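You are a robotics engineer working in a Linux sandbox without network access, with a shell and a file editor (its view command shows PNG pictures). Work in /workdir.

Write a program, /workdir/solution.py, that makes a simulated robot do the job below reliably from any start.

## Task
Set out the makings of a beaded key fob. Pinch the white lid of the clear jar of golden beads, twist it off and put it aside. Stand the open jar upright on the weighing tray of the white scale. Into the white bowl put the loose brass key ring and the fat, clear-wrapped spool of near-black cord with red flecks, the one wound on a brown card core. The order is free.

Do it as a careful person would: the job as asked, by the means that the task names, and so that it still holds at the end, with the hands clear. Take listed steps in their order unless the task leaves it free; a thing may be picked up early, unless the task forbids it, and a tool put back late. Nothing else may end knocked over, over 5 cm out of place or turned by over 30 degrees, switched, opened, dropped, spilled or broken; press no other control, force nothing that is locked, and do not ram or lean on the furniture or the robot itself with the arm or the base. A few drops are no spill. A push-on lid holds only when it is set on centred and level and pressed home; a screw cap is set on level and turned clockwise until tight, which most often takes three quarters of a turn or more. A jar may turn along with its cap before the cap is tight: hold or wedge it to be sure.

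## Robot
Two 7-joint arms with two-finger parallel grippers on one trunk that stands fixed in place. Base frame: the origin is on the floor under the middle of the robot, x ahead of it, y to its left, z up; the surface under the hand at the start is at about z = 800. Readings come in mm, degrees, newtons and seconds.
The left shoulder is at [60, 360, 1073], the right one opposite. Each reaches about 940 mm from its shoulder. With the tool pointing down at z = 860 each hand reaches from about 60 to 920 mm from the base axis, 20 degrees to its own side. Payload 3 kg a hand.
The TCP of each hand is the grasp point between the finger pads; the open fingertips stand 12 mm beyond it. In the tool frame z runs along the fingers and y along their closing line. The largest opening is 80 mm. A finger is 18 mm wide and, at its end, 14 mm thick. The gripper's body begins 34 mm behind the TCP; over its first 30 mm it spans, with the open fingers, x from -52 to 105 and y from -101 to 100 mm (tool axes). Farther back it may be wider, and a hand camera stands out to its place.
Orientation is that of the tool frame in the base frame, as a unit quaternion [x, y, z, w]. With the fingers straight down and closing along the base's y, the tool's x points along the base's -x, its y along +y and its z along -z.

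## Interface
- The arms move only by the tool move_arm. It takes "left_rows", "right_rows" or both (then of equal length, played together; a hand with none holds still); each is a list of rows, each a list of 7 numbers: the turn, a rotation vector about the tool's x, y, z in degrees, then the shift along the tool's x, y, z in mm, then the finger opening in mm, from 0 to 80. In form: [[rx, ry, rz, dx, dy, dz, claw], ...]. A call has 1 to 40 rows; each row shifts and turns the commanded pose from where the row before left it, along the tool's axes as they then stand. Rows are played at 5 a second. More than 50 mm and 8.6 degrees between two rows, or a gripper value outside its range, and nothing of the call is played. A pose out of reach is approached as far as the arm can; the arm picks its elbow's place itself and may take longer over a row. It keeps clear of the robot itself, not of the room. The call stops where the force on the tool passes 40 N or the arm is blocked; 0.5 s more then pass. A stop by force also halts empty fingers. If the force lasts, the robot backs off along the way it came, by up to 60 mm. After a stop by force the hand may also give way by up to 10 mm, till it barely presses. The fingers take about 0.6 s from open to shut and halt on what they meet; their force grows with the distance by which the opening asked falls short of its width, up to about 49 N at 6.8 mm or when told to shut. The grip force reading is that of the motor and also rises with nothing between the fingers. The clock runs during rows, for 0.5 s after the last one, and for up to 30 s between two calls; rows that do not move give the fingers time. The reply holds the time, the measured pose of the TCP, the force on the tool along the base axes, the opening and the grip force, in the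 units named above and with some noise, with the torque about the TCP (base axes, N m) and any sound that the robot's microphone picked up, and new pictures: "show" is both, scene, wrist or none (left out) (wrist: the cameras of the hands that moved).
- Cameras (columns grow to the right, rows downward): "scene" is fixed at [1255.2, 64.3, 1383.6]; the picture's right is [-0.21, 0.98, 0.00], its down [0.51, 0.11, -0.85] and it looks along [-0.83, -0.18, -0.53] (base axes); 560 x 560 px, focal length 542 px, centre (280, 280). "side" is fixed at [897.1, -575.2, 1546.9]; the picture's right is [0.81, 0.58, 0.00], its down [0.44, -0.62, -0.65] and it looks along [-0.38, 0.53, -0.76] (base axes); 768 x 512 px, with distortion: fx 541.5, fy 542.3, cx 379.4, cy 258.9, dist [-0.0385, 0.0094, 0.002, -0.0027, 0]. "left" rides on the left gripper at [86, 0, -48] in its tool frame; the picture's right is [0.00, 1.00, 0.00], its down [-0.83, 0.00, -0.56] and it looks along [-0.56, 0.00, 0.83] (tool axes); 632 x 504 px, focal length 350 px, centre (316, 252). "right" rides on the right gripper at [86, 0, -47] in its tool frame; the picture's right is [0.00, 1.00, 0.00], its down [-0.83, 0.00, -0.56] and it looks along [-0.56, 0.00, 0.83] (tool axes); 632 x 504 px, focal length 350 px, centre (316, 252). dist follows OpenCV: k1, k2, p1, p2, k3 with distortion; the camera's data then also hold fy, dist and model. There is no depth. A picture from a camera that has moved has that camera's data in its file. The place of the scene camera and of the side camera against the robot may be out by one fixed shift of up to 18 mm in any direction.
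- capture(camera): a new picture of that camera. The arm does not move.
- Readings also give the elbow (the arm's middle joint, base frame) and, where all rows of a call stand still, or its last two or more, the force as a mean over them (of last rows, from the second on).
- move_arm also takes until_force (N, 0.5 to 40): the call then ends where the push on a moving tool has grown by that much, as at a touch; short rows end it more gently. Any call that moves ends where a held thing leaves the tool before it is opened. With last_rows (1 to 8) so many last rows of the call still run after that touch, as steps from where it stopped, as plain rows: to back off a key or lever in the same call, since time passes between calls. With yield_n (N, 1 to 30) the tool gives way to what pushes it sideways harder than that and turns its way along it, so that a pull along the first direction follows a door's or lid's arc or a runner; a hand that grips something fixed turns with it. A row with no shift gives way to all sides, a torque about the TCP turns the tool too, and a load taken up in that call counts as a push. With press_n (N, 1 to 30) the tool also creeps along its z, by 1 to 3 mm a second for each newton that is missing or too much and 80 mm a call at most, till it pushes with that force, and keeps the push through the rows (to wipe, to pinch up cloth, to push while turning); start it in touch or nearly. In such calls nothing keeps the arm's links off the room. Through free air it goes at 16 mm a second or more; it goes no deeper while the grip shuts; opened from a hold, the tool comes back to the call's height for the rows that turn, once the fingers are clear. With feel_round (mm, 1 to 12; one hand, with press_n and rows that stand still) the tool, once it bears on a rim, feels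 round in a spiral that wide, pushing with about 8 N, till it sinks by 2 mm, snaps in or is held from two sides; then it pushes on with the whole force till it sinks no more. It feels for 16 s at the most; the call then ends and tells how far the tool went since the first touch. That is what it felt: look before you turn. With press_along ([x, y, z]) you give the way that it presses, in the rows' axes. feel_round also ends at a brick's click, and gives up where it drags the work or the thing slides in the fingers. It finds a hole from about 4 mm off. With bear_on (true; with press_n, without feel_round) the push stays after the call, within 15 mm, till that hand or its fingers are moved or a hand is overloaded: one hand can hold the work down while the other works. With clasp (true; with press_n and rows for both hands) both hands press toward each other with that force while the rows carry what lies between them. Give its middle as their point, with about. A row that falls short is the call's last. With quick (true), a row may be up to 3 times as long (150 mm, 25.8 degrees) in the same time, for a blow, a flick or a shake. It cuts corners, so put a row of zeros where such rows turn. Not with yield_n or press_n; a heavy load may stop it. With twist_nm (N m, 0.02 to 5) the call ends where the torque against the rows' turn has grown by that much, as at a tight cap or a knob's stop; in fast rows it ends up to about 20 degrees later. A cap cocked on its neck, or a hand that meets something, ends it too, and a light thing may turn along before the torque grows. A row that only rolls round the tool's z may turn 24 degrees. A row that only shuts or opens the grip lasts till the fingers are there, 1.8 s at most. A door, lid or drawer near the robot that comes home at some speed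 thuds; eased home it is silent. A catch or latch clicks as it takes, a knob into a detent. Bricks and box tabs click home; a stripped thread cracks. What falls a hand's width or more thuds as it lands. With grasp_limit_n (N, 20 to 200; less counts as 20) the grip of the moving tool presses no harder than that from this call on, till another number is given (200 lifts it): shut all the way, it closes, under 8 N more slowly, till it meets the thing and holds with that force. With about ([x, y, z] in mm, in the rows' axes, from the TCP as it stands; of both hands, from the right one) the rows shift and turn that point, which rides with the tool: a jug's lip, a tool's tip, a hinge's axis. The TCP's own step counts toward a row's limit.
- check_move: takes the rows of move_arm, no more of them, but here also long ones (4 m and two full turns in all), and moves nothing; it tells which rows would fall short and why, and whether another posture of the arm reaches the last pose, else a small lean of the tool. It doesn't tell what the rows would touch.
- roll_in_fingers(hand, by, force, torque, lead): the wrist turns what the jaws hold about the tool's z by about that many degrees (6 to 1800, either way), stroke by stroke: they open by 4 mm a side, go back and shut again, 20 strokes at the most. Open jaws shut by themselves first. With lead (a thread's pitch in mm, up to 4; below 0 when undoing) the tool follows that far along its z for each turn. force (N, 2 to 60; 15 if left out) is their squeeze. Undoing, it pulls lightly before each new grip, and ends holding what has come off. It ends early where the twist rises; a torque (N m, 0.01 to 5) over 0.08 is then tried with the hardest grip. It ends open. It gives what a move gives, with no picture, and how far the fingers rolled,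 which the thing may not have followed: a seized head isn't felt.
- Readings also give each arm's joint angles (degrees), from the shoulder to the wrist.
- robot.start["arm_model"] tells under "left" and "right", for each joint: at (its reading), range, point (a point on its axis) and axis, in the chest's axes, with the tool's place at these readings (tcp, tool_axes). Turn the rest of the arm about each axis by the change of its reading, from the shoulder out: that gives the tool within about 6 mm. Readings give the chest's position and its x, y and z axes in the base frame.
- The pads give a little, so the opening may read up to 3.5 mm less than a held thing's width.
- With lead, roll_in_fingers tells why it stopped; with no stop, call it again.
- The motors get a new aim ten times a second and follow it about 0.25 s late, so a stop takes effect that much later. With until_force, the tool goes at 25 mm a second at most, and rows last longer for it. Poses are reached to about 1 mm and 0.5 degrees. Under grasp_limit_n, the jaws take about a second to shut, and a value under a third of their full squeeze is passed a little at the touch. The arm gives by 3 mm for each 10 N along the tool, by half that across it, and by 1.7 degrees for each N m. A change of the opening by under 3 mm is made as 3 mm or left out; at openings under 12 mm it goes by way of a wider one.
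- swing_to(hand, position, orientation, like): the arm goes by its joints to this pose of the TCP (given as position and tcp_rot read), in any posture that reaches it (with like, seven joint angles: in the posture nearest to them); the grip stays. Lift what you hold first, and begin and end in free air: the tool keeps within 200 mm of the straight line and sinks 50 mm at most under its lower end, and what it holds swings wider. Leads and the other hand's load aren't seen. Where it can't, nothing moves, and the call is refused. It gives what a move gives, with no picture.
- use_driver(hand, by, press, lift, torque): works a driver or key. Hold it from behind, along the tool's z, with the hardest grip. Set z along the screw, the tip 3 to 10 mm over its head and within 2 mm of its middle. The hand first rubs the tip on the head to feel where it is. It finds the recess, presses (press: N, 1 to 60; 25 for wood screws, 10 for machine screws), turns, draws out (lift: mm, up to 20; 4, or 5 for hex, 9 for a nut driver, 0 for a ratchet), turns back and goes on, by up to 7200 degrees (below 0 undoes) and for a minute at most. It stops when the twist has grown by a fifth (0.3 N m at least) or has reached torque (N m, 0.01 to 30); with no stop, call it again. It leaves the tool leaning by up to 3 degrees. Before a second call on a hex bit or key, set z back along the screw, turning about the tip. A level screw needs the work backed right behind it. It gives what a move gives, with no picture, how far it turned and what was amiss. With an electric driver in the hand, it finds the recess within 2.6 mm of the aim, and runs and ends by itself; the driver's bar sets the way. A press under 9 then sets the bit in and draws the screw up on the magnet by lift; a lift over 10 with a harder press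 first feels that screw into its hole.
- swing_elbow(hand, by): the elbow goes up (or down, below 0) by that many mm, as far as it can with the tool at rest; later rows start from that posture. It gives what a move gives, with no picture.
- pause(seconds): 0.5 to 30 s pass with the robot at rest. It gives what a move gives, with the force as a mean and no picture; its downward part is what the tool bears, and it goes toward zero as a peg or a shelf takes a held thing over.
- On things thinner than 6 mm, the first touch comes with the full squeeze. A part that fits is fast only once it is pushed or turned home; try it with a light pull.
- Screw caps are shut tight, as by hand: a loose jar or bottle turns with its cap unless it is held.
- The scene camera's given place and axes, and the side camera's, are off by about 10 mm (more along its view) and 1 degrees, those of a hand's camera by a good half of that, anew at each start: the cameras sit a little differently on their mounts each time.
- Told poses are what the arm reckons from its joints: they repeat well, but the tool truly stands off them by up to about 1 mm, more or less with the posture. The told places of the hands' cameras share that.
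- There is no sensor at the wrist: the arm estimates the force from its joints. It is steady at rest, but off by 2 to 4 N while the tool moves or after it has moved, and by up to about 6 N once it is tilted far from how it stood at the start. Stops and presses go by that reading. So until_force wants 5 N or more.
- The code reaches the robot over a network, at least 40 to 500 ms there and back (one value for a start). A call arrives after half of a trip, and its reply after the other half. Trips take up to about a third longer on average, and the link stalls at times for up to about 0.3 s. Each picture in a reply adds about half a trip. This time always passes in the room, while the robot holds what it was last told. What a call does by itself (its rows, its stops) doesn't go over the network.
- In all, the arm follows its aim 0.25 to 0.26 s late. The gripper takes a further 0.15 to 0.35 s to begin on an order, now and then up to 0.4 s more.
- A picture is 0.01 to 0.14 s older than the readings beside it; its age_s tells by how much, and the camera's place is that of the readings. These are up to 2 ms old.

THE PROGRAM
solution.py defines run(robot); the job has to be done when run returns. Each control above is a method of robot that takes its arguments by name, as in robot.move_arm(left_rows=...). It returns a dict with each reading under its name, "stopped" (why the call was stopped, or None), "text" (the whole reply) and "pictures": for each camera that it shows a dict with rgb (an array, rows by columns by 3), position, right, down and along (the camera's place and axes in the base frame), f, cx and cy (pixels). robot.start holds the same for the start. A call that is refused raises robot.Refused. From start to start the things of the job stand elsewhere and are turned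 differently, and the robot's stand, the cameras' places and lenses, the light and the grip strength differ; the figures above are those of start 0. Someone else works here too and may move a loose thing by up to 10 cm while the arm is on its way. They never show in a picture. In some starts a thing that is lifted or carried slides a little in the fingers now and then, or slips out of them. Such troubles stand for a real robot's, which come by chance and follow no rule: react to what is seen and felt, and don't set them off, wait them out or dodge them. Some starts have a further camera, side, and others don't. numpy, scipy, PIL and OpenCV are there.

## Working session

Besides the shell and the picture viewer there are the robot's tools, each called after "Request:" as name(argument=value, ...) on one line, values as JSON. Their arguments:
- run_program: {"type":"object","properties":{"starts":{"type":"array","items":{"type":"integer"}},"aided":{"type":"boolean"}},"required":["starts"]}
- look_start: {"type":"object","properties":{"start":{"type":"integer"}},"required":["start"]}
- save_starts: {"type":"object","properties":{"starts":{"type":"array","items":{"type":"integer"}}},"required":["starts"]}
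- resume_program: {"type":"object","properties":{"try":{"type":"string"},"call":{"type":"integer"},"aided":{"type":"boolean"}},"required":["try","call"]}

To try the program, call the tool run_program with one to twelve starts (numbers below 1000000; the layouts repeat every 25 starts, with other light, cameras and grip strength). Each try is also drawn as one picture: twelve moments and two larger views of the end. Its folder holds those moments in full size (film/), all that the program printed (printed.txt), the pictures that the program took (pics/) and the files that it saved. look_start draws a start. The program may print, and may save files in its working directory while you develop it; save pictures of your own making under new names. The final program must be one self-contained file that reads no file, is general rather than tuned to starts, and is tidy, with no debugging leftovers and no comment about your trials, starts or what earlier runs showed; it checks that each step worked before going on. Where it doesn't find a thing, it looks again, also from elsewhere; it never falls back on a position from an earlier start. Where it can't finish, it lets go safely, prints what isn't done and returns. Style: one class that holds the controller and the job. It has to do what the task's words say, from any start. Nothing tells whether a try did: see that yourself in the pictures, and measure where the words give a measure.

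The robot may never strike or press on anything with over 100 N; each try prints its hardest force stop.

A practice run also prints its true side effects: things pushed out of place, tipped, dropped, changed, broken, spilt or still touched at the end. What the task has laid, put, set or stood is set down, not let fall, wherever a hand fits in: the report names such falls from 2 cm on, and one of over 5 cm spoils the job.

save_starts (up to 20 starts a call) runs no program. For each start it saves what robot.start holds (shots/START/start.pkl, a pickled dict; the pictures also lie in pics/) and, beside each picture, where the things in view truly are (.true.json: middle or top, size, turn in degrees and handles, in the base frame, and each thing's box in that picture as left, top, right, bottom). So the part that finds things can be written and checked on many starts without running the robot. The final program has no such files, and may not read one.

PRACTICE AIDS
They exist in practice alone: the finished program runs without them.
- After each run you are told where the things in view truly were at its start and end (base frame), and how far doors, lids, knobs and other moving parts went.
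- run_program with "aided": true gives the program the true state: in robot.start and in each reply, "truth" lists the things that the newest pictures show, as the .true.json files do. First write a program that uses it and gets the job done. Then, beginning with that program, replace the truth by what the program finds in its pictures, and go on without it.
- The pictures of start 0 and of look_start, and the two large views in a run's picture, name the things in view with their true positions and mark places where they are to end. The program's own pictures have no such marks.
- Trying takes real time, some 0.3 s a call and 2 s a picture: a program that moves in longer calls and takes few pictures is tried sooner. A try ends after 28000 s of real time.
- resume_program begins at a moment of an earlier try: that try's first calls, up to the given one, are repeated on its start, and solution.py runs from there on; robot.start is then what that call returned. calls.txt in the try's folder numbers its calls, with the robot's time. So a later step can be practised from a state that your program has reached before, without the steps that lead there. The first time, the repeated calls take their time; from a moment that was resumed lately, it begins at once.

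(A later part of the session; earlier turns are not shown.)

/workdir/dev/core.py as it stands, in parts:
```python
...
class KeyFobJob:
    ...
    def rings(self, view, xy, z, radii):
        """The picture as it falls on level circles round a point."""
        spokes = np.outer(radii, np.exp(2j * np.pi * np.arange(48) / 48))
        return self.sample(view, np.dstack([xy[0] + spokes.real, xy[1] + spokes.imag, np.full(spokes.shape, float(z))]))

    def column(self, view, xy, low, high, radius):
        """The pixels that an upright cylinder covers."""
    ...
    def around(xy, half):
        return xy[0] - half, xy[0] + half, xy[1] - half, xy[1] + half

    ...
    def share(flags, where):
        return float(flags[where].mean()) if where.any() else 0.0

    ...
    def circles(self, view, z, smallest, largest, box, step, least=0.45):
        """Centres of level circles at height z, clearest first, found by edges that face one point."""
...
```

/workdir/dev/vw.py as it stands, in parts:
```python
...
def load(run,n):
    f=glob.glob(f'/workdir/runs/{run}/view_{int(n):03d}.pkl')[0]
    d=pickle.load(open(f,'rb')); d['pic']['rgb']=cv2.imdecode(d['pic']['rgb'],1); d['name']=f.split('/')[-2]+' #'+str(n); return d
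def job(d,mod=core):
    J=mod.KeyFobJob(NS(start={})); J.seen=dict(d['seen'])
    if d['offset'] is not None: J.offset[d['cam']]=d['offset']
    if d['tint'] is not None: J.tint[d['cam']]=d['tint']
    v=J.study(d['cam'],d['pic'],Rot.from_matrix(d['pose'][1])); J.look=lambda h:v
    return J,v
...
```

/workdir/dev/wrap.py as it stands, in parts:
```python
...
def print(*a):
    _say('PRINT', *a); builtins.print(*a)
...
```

View /tmp/a.png

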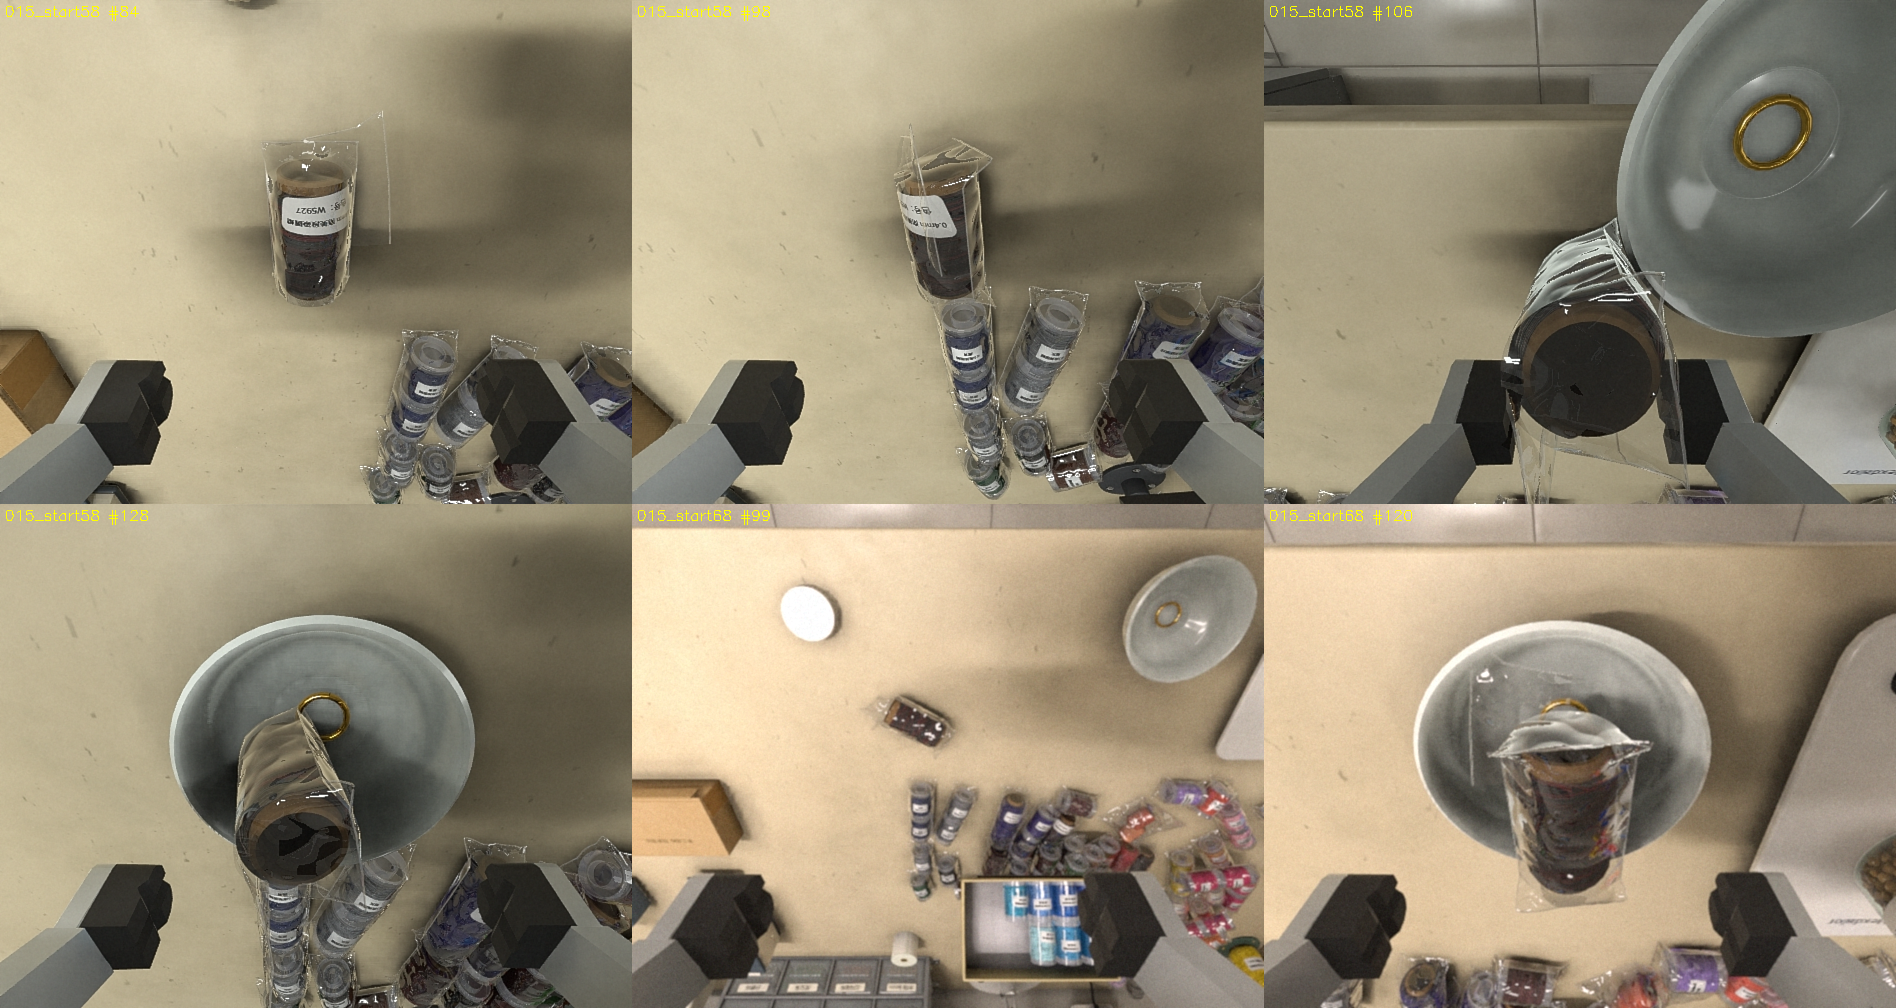

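```bash
cd /workdir/dev; cut -c1-170 ../runs/015_start60/log.txt | head -32; echo; cut -c1-190 ../runs/015_start61/log.txt | head -60; python3 vw.py 015_start60:6,8,10 015_start61:6,8,10
```

```text
#1 1.1 l clear_hands.release.fingers 2 [601.2, 274.7, 1087.3] [0, 0, 0] F [0.0, -0.1, 0.1] o 80.0 0.1 
#2 3.1 l park.travel.move 6 [439.6, 460.1, 1130.0] [0, 0, 0] F [1.8, 0.4, 0.1] o 80.0 0.1 
#3 4.2 r clear_hands.release.fingers 2 [653.6, -248.8, 1169.8] [0, 0, 0] F [-1.1, -0.4, -1.5] o 80.0 0.1 
#4 6.6 r park.travel.move 8 [439.6, -479.2, 1130.0] [0, 0, 0] F [-0.2, 0.1, -0.7] o 80.0 0.2 
#5 8.5 r map_bench.travel.move 6 [521.4, -230.2, 1128.8] [0, 0, 0] F [-1.5, -1.7, 0.1] o 80.0 0.0 
#6 look r
      spot ['right', 'closed jar'] -> {'xy': [608.26, -137.74], 'z': 896.0, 'yaw': 0.0} 
      spot ['right', 'spool'] -> {'xy': [749.23, -241.22], 'z': 868.0, 'yaw': 10.0, 'upright': False, 'merit': 1.95} 
      spot ['right', 'bowl'] -> None 
#7 11.2 r sight.travel.move 6 [607.1, -137.9, 956.6] [0, 0, 40] F [-1.5, 0.1, -1.8] o 80.0 0.0 
#8 look r
      spot ['right', 'closed jar'] -> {'xy': [609.41, -135.03], 'z': 896.0, 'yaw': 0.0} 
#9 14.5 r sight.travel.move 11 [610.7, -135.7, 955.0] [0, 0, -40] F [-2.4, -0.1, -0.5] o 80.0 0.0 
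#10 look r
      spot ['right', 'closed jar'] -> None 
#11 16.8 r search.travel.move 6 [429.3, -130.3, 1129.6] [0, 0, 0] F [1.0, 1.3, -2.5] o 80.0 0.1 
#12 look r
      spot ['right', 'closed jar'] -> {'xy': [603.87, -130.31], 'z': 896.0, 'yaw': 0.0} 
#13 19.2 r sight.travel.move 6 [603.1, -130.1, 955.4] [0, 0, -40] F [-1.9, 0.9, -1.4] o 80.0 0.1 
#14 look r
      spot ['right', 'closed jar'] -> None 
#15 21.5 r search.travel.move 6 [429.1, -131.5, 1129.3] [0, 0, 0] F [-0.3, -0.5, -1.8] o 80.0 0.0 
#16 look r
      spot ['right', 'closed jar'] -> None 
#17 23.2 r search.travel.move 3 [520.0, -230.7, 1129.7] [0, 0, 0] F [1.4, 0.2, -1.9] o 80.0 0.1 
#18 look r
      spot ['right', 'closed jar'] -> None 
#19 25.2 r search.travel.move 5 [519.6, -19.4, 1129.4] [0, 0, 0] F [-0.9, -0.3, -3.3] o 80.0 0.1 
#20 look r
      spot ['right', 'closed jar'] -> None 
#21 27.6 r search.travel.move 6 [651.2, -229.0, 1128.9] [0, 0, 0] F [-0.1, 0.5, -1.7] o 80.0 0.2 
#22 look r

#1 1.1 l clear_hands.release.fingers 2 [652.5, 189.3, 1080.3] [0, 0, 0] F [0.0, -0.1, 0.0] o 80.0 0.0 
#2 4.2 l park.travel.move 8 [440.1, 459.9, 1130.0] [0, 0, 0] F [0.4, -1.5, -1.2] o 80.0 0.1 
#3 5.3 r clear_hands.release.fingers 2 [480.8, -254.0, 1119.7] [0, 0, 0] F [0.3, 1.2, 1.2] o 80.0 0.2 
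#4 7.2 r park.travel.move 6 [440.1, -481.2, 1129.6] [0, 0, 0] F [1.0, 1.0, 1.8] o 80.0 0.1 
#5 9.2 r map_bench.travel.move 6 [520.7, -229.1, 1129.8] [0, 0, 0] F [0.7, -1.4, 0.3] o 80.0 0.0 
#6 look r
      spot ['right', 'closed jar'] -> {'xy': [723.74, -199.7], 'z': 896.0, 'yaw': 0.0} 
      spot ['right', 'spool'] -> {'xy': [759.23, -287.22], 'z': 868.0, 'yaw': 10.0, 'upright': False, 'merit': 1.93} 
      spot ['right', 'bowl'] -> {'xy': [704.18, 69.44], 'z': 846.0, 'yaw': 0.0} 
#7 12.6 r sight.travel.move 6 [724.3, -199.7, 957.6] [0, 0, 40] F [0.2, -0.1, 0.5] o 80.0 0.0 
#8 look r
      spot ['right', 'closed jar'] -> {'xy': [722.69, -196.9], 'z': 896.0, 'yaw': 0.0} 
#9 16.5 r sight.travel.move 10 [723.1, -196.9, 954.0] [0, 0, -40] F [1.2, 0.3, 0.0] o 80.0 0.0 
#10 look r
      spot ['right', 'closed jar'] -> None 
#11 18.8 r search.travel.move 6 [650.0, -230.4, 1129.8] [0, 0, 0] F [0.9, 0.5, -0.1] o 80.0 0.2 
#12 look r
      spot ['right', 'closed jar'] -> {'xy': [722.11, -199.8], 'z': 896.0, 'yaw': 0.0} 
#13 21.3 r sight.travel.move 6 [722.3, -198.9, 955.2] [0, 0, -40] F [0.9, 0.4, -0.1] o 80.0 0.1 
#14 look r
      spot ['right', 'closed jar'] -> None 
#15 23.7 r search.travel.move 6 [649.0, -230.3, 1129.5] [0, 0, 0] F [0.3, 0.3, 0.2] o 80.0 0.0 
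#16 look r
      spot ['right', 'closed jar'] -> None 
#17 26.2 r search.travel.move 3 [521.4, -228.9, 1130.5] [0, 0, 0] F [0.9, 0.0, -0.1] o 80.0 0.1 
#18 look r
      spot ['right', 'closed jar'] -> None 
#19 29.3 r search.travel.move 6 [648.4, -30.9, 1129.7] [0, 0, 0] F [0.2, 1.4, 0.1] o 80.0 0.1 
#20 look r
      spot ['right', 'closed jar'] -> None 
#21 32.5 r search.travel.move 6 [431.3, -128.3, 1129.8] [0, 0, 0] F [0.4, -0.5, 1.7] o 80.0 0.0 
#22 look r
      spot ['right', 'closed jar'] -> None 
#23 35.2 r search.travel.move 4 [518.9, -21.5, 1131.8] [0, 0, 0] F [0.7, 0.6, 0.0] o 80.0 0.1 
#24 look r
      spot ['right', 'closed jar'] -> None 
#25 39.1 r search.travel.move 10 [519.2, -429.8, 1128.2] [0, 0, 0] F [0.5, 0.6, 0.0] o 80.0 0.1 
#26 look r
      spot ['right', 'closed jar'] -> None 
PRINT Trouble: the closed jar is not to be seen.
#27 41.5 l clear_hands.release.fingers 2 [440.2, 460.0, 1129.9] [0, 0, 0] F [0.7, 0.1, -0.5] o 80.0 0.2 
#28 42.6 r clear_hands.release.fingers 2 [519.2, -429.8, 1128.2] [0, 0, 0] F [0.5, 0.6, 0.0] o 80.0 0.0 
#29 44.7 r park.travel.move 3 [440.0, -479.8, 1131.0] [0, 0, 0] F [1.1, 0.1, 1.2] o 80.0 0.2 
#30 47.4 r map_bench.travel.move 6 [517.8, -230.0, 1129.9] [0, 0, 0] F [1.3, 0.7, 0.6] o 80.0 0.1 
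#31 look r
#32 49.8 r search.travel.move 3 [650.1, -229.3, 1129.5] [0, 0, 0] F [0.6, -0.2, 1.0] o 80.0 0.1 
#33 look r
      spot ['right', 'closed jar'] -> {'xy': [722.14, -199.72], 'z': 896.0, 'yaw': 0.0} 
      spot ['right', 'spool'] -> {'xy': [757.23, -287.22], 'z': 868.0, 'yaw': 10.0, 'upright': False, 'merit': 1.97} 
      spot ['right', 'bowl'] -> None 
#34 52.5 r sight.travel.move 6 [721.4, -199.0, 957.5] [0, 0, 40] F [0.0, 0.8, 0.2] o 80.0 0.1 
#35 look r
      spot ['right', 'closed jar'] -> {'xy': [723.05, -197.51], 'z': 896.0, 'yaw': 0.0} 
#36 56.6 r sight.travel.move 11 [723.9, -197.9, 954.3] [0, 0, -40] F [0.4, 0.5, 0.3] o 80.0 0.0 
#37 look r
      spot ['right', 'closed jar'] -> None 
#38 58.9 r search.travel.move 6 [650.0, -231.3, 1130.3] [0, 0, 0] F [0.7, 0.6, 0.4] o 80.0 0.1 
#39 look r
      spot ['right', 'closed jar'] -> {'xy': [722.19, -199.85], 'z': 896.0, 'yaw': 0.0} 
#40 61.3 r sight.travel.move 6 [722.5, -198.4, 957.1] [0, 0, -40] F [-0.2, 1.4, 0.1] o 80.0 0.1 
```

View /tmp/a.png

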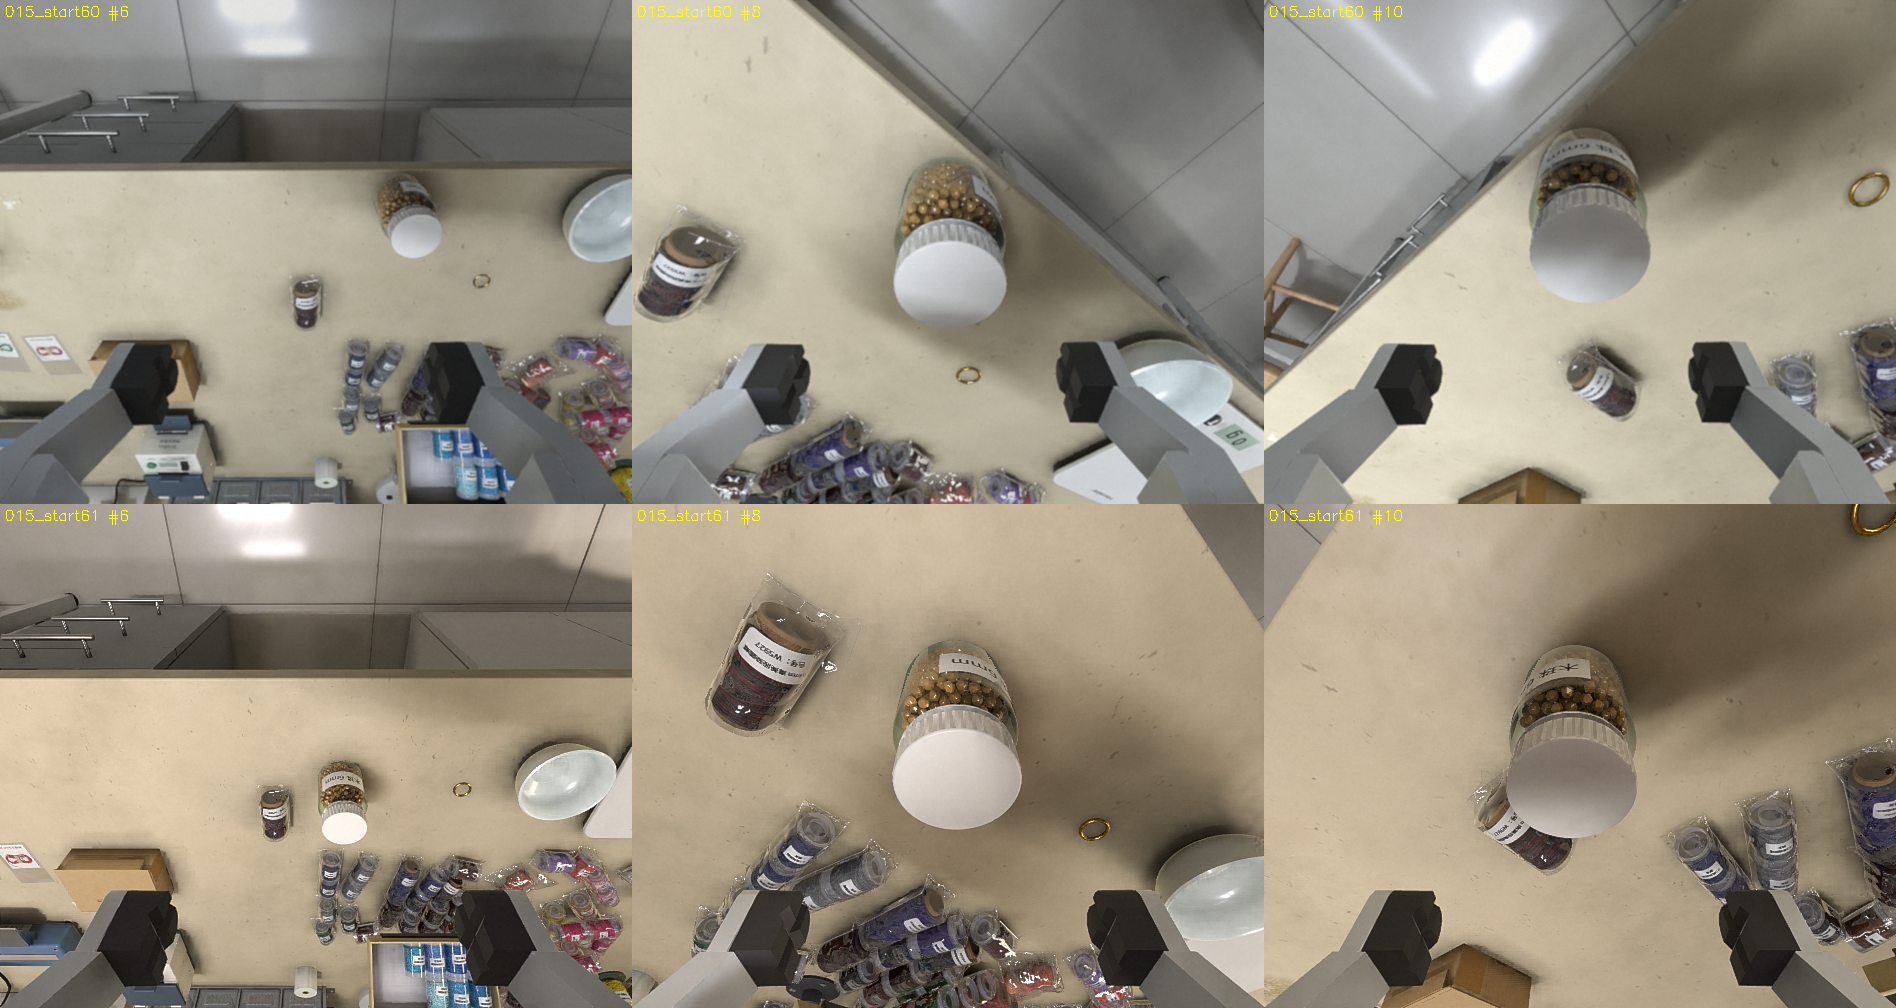

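```bash
cd /workdir/dev; cat > e10.py <<'EOF'
import vw,core,numpy as np
np.set_printoptions(suppress=True,linewidth=220,precision=3)
for r,n in (('015_start60',10),('015_start60',14),('015_start61',10),('015_start61',8),('015_start60',8)):
    d=vw.load(r,n); J,v=vw.job(d); top=896
    for xy in J.circles(v,top,22,27,J.around(d['pose'][0],30),1.0,0.2):
        face=J.rings(v,xy,top,[5,11,17]); body = J.column(v, xy, 804, 858, 25) & ~J.column(v, xy, top - 21, top, 27)
        print(r,n,xy,np.percentile(face.blue,[5,50,95]),np.std(face.blue),np.percentile(face.red,[5,50,95]),J.share(v.maps[...,0]<-0.18,body),J.share(v.maps[...,0]<-0.12,body),J.tint)
        break
EOF
python3 e10.py; cut -c1-200 ../runs/015_start62/log.txt | grep -v look | sed -n '15,100p'
```

```text
015_start60 10 [ 601.954 -123.61 ] [0.084 0.115 0.155] 0.023510812 [-0.05  -0.032 -0.017] 0.0 0.053058857639895624 {'right': array([-0.134,  0.035], dtype=float32)}
015_start60 14 [ 602.991 -124.198] [0.096 0.148 0.16 ] 0.019212164 [-0.053 -0.046 -0.022] 0.0345175107079869 0.10103300579491056 {'right': array([-0.134,  0.035], dtype=float32)}
015_start61 10 [ 723.065 -200.638] [0.045 0.084 0.132] 0.030099241 [-0.041 -0.017  0.005] 0.5589803012746234 0.6790266512166859 {'right': array([-0.215,  0.094], dtype=float32)}
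015_start61 8 [ 722.445 -196.887] [0.152 0.164 0.174] 0.0066243014 [-0.057 -0.051 -0.044] 0.5419417950599168 0.640498899486427 {'right': array([-0.215,  0.094], dtype=float32)}
015_start60 8 [ 609.334 -135.086] [0.109 0.149 0.159] 0.014039887 [-0.053 -0.048 -0.029] 0.34014869888475835 0.4516728624535316 {'right': array([-0.134,  0.035], dtype=float32)}
#13 17.6 r sight.travel.move 6 [565.5, -218.9, 956.1] [0, 0, -40] F [-1.2, 1.8, 0.1] o 79.9 0.1 
      spot ['right', 'closed jar'] -> {'xy': [556.72, -212.36], 'z': 896.0, 'yaw': 0.0} 
#15 19.7 r sight.travel.move 6 [570.4, -207.9, 955.7] [0, 0, 0] F [-1.3, 1.0, -0.7] o 79.9 0.1 
      spot ['right', 'closed jar'] -> {'xy': [569.58, -205.8], 'z': 896.0, 'yaw': 0.0} 
      calibrate ['right', 'closed jar'] -> None [-6.8 12. ]
      free_place [] -> [597. -65.] 
      spot ['right', 'closed jar'] -> {'xy': [569.59, -205.87], 'z': 896.0, 'yaw': 0.0} 
#17 23.6 r loosen_lid.pinch_lid.lower 15 [568.5, -205.4, 892.6] [0, 0, 0] F [-0.3, 0.8, 2.1] o 79.9 0.0 
#18 25.5 r pinch_lid.grip.fingers 2 [568.5, -205.5, 892.5] [0, 0, 0] F [-0.2, 0.9, 1.7] o 50.0 47.3 
#19 26.8 r loosen_lid.rise.move 3 [568.2, -205.8, 953.0] [0, 0, 0] F [-0.2, 0.9, -1.7] o 50.0 46.3 
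#20 29.2 r put_lid_aside.loosen_lid.move 9 [597.3, -107.3, 972.3] [36, -19, 24] F [-0.7, 0.7, -0.5] o 50.0 46.6 
#21 32.8 l put_lid_aside.loosen_lid.move 15 [596.4, -11.3, 965.3] [0, -50, -90] F [-2.2, -0.4, 2.5] o 79.9 0.1 
#22 34.9 l put_lid_aside.loosen_lid.move 7 [596.4, -64.3, 920.4] [0, -50, -90] F [1.0, 1.2, 1.2] o 79.9 0.2 
#23 36.8 l loosen_lid.grip.fingers 2 [597.2, -64.0, 919.9] [-1, -50, -89] F [2.7, 0.6, 2.1] o 58.5 46.8 
#24 41.5 r achieve.put_lid_aside.loosen_lid 20 [597.7, -109.1, 972.5] [-36, -19, 156] F [0.2, 3.5, -2.4] o 50.0 46.9 
#25 42.9 l loosen_lid.release.fingers 2 [596.2, -64.5, 920.0] [-1, -50, -90] F [-0.7, -0.1, 1.4] o 79.6 0.0 
#26 44.2 l put_lid_aside.loosen_lid.move 3 [596.6, 19.2, 990.2] [0, -50, -90] F [-0.2, -1.7, -0.9] o 79.6 0.1 
#27 47.4 l park.travel.move 13 [439.0, 460.3, 1131.7] [0, 0, 0] F [-0.3, -2.5, 1.2] o 79.6 0.1 
#28 53.4 r put_lid_aside.loosen_lid.move 27 [596.7, -64.8, 922.9] [0, 0, 0] F [-0.1, 1.2, -0.8] o 50.0 46.7 
#29 57.0 r loosen_lid.stand.lower 21 [597.4, -64.5, 893.9] [0, 0, 0] F [-1.1, 0.7, 2.1] o 50.0 46.8 stopped in row 15 (right hand): the force on the tool changed by as much as was asked; the
#30 58.5 r stand.release.fingers 2 [597.3, -64.6, 893.9] [0, 0, 0] F [-0.9, 1.3, 1.5] o 71.7 0.0 
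#31 59.6 r stand.rise.move 2 [597.0, -64.8, 954.4] [0, 0, 0] F [-1.1, 1.1, -0.6] o 71.7 0.1 
      spot ['right', 'closed jar'] -> None 
#33 61.5 r search.travel.move 5 [520.6, -18.9, 1129.2] [0, 0, 0] F [-0.4, 0.9, -0.6] o 79.9 0.2 
      spot ['right', 'closed jar'] -> {'xy': [601.88, -65.75], 'z': 896.0, 'yaw': 0.0} 
#35 63.4 r sight.travel.move 5 [601.3, -64.9, 956.1] [0, 0, 0] F [-0.6, 0.8, 0.8] o 79.9 0.2 
      spot ['right', 'closed jar'] -> {'xy': [599.61, -65.62], 'z': 896.0, 'yaw': 0.0} 
#37 67.3 r pinch_lid.lower.move 14 [599.4, -65.5, 955.6] [0, 0, -110] F [0.2, 0.6, -1.0] o 79.9 0.1 
#38 70.9 r unscrew_lid.pinch_lid.lower 15 [599.7, -66.0, 892.4] [0, 0, -110] F [0.4, 1.6, 1.8] o 79.9 0.0 
#39 72.9 r pinch_lid.grip.fingers 2 [599.7, -66.1, 892.3] [0, 0, -110] F [0.2, 1.5, 2.1] o 49.6 46.8 
#40 81.1 r achieve.put_lid_aside.unscrew_lid 38 [600.7, -63.5, 893.7] [0, 0, 142] F [-4.7, 3.2, 24.3] o 49.3 46.0 
#41 82.1 r put_lid_aside.unscrew_lid.move 2 [597.9, -68.1, 923.7] [0, 0, 142] F [0.5, 2.3, -1.9] o 49.3 46.4 
#42 83.0 r put_lid_aside.unscrew_lid.move 1 [600.0, -65.7, 937.8] [0, 0, 142] F [-0.8, 2.0, -0.9] o 49.3 46.6 
      spot ['right', 'open jar'] -> None 
PRINT Trouble: the lid has not come off.
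#44 84.2 l clear_hands.release.fingers 2 [439.2, 460.4, 1131.4] [0, 0, 0] F [-0.9, -0.9, 0.9] o 79.6 0.0 
#45 85.1 r clear_hands.rise.move 1 [600.5, -65.3, 951.7] [0, 0, 142] F [-0.4, 2.3, -0.9] o 49.3 46.5 
#46 88.2 r achieve.clear_hands.lower 27 [599.7, -65.6, 902.2] [0, 0, 142] F [0.7, 1.6, 1.4] o 49.3 46.3 stopped in row 12 (right hand): the force on the tool changed by as much as was asked; the
#47 89.7 r achieve.clear_hands.lower 17 [599.8, -66.2, 902.3] [0, 0, 142] F [0.7, 1.3, 0.6] o 49.3 46.4 stopped in row 4 (right hand): the force on the tool changed by as much as was asked; the 
#48 90.9 r clear_hands.release.fingers 2 [599.7, -66.1, 902.2] [0, 0, 142] F [0.7, 1.6, -0.3] o 69.4 0.0 
#49 91.9 r clear_hands.rise.move 2 [600.2, -66.6, 959.5] [0, 0, 142] F [0.5, 0.7, -1.8] o 69.4 0.1 
#50 96.1 r park.travel.move 18 [439.4, -480.6, 1130.1] [0, 0, 0] F [0.9, 2.2, -0.6] o 79.9 0.0 
#51 98.7 r map_bench.travel.move 6 [519.6, -230.5, 1130.5] [0, 0, 0] F [0.7, 1.6, 0.5] o 79.9 0.0 
#53 100.7 r search.travel.move 5 [519.8, -18.9, 1130.1] [0, 0, 0] F [-1.3, -0.6, -1.0] o 79.9 0.1 
      spot ['right', 'closed jar'] -> {'xy': [604.37, -67.58], 'z': 896.0, 'yaw': 0.0} 
      spot ['right', 'spool'] -> {'xy': [709.23, -339.22], 'z': 868.0, 'yaw': 10.0, 'upright': False, 'merit': 1.96} 
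      spot ['right', 'bowl'] -> {'xy': [700.04, -2.29], 'z': 846.0, 'yaw': 0.0} 
      calibrate ['right', 'closed jar'] -> None [-6.8 12. ]
#55 103.6 r sight.travel.move 5 [605.5, -67.1, 956.2] [0, 0, 0] F [-0.5, 1.3, -0.2] o 79.9 0.1 
      spot ['right', 'closed jar'] -> {'xy': [603.47, -67.23], 'z': 896.0, 'yaw': 0.0} 
#57 107.6 r pinch_lid.lower.move 14 [602.8, -67.0, 957.1] [0, 0, -110] F [-0.3, 1.3, -0.6] o 79.9 0.1 
#58 111.2 r unscrew_lid.pinch_lid.lower 15 [603.6, -67.1, 892.3] [0, 0, -110] F [-0.9, 1.8, 1.8] o 79.9 0.1 
#59 113.3 r pinch_lid.grip.fingers 2 [603.6, -67.0, 892.6] [0, 0, -110] F [-0.7, 2.0, 0.5] o 50.0 46.6 
#60 121.5 r achieve.put_lid_aside.unscrew_lid 38 [606.0, -65.4, 892.2] [0, 0, 142] F [-1.8, 3.3, 27.1] o 50.0 47.2 
#61 122.6 r put_lid_aside.unscrew_lid.move 2 [601.0, -68.7, 922.4] [0, 0, 142] F [1.0, 1.0, -2.3] o 50.0 47.5 
#62 123.4 r put_lid_aside.unscrew_lid.move 1 [603.4, -67.4, 937.7] [0, 0, 142] F [1.2, 0.9, -1.8] o 50.0 46.6 
      spot ['right', 'open jar'] -> None 
PRINT Trouble: the lid has not come off.
#64 124.7 l clear_hands.release.fingers 2 [439.3, 460.5, 1131.1] [0, 0, 0] F [-0.7, -0.3, 1.2] o 79.6 0.0 
#65 125.5 r clear_hands.rise.move 1 [603.4, -67.5, 951.9] [0, 0, 142] F [0.3, 1.9, -1.6] o 50.0 47.0 
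#66 130.5 r achieve.clear_hands.lower 27 [604.9, -66.7, 892.3] [0, 0, 142] F [-1.0, 1.0, 1.7] o 50.0 47.3 stopped in row 22 (right hand): the force on the tool changed by as much as was asked; the
#67 132.0 r clear_hands.release.fingers 2 [604.9, -66.7, 892.3] [0, 0, 142] F [-1.1, 1.0, 1.3] o 70.0 0.0 
#68 133.0 r clear_hands.rise.move 2 [604.4, -67.1, 959.5] [0, 0, 142] F [0.1, 0.6, -1.2] o 70.0 0.1 
#69 137.2 r park.travel.move 18 [441.3, -480.8, 1129.2] [0, 0, 0] F [-0.4, 1.9, -0.4] o 79.9 0.2 
#70 139.0 r map_bench.travel.move 6 [519.5, -229.4, 1128.8] [-1, 0, 0] F [-0.7, 0.5, 0.5] o 79.9 0.1 
#72 140.9 r search.travel.move 5 [518.6, -19.7, 1131.8] [0, 0, 0] F [0.1, 0.1, -1.0] o 79.9 0.0 
      spot ['right', 'closed jar'] -> {'xy': [608.37, -68.42], 'z': 896.0, 'yaw': 0.0} 
      spot ['right', 'spool'] -> {'xy': [707.23, -337.22], 'z': 868.0, 'yaw': 10.0, 'upright': False, 'merit': 1.97} 
      spot ['right', 'bowl'] -> {'xy': [699.98, -2.11], 'z': 846.0, 'yaw': 0.0} 
      calibrate ['right', 'closed jar'] -> None [-6.8 12. ]
      free_place [] -> [ 579. -170.] 
#74 143.2 r sight.travel.move 5 [609.1, -68.6, 955.9] [0, 0, 0] F [0.2, 1.4, -0.1] o 79.9 0.0 
      spot ['right', 'closed jar'] -> {'xy': [607.48, -69.49], 'z': 896.0, 'yaw': 0.0} 
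#76 147.1 r loosen_lid.pinch_lid.lower 15 [607.0, -68.9, 892.9] [0, 0, 0] F [-1.2, 1.9, 2.2] o 79.9 0.1 
#77 149.0 r pinch_lid.grip.fingers 2 [607.2, -69.4, 892.9] [0, 0, 0] F [-1.6, 2.3, 1.2] o 49.6 47.2 
#78 150.2 r loosen_lid.rise.move 3 [607.9, -69.8, 952.9] [0, 0, 0] F [0.2, 1.0, -2.3] o 49.6 46.9 
#79 152.7 r put_lid_aside.loosen_lid.move 9 [578.4, -212.3, 971.9] [36, -19, 24] F [-1.3, 2.8, -1.9] o 49.6 46.7 
#80 156.4 l put_lid_aside.loosen_lid.move 15 [579.2, -117.0, 965.0] [0, -50, -90] F [-0.6, 0.8, 0.9] o 79.6 0.0 
#81 158.5 l put_lid_aside.loosen_lid.move 7 [578.9, -169.4, 921.3] [0, -50, -90] F [-0.3, -0.3, 1.1] o 79.6 0.1 
#82 160.4 l loosen_lid.grip.fingers 2 [578.9, -169.2, 920.5] [0, -50, -90] F [-0.7, -0.7, 0.6] o 57.5 47.0 
#83 165.5 r achieve.put_lid_aside.loosen_lid 20 [584.9, -219.1, 972.5] [-36, -18, 156] F [18.4, -6.1, -5.7] o 42.5 46.6 
#84 166.9 l loosen_lid.release.fingers 2 [577.6, -168.0, 921.1] [1, -51, -91] F [-6.8, 5.6, 2.6] o 79.9 2.1 
#85 168.1 l put_lid_aside.loosen_lid.move 3 [580.2, -108.5, 972.7] [-1, -50, -89] F [-0.6, -1.5, 0.7] o 79.6 0.0 stopped in row 3 (right hand): the held thing left the tool; the commanded pose is now 
PRINT Trouble: the left hand was stopped on its way.
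#86 169.1 l clear_hands.release.fingers 2 [580.3, -108.6, 972.7] [-1, -50, -89] F [-0.8, -1.3, 0.8] o 79.6 0.1 
#87 172.5 l park.travel.move 14 [438.6, 459.2, 1131.0] [0, 0, 0] F [0.0, -2.4, 0.6] o 79.6 0.1 
```

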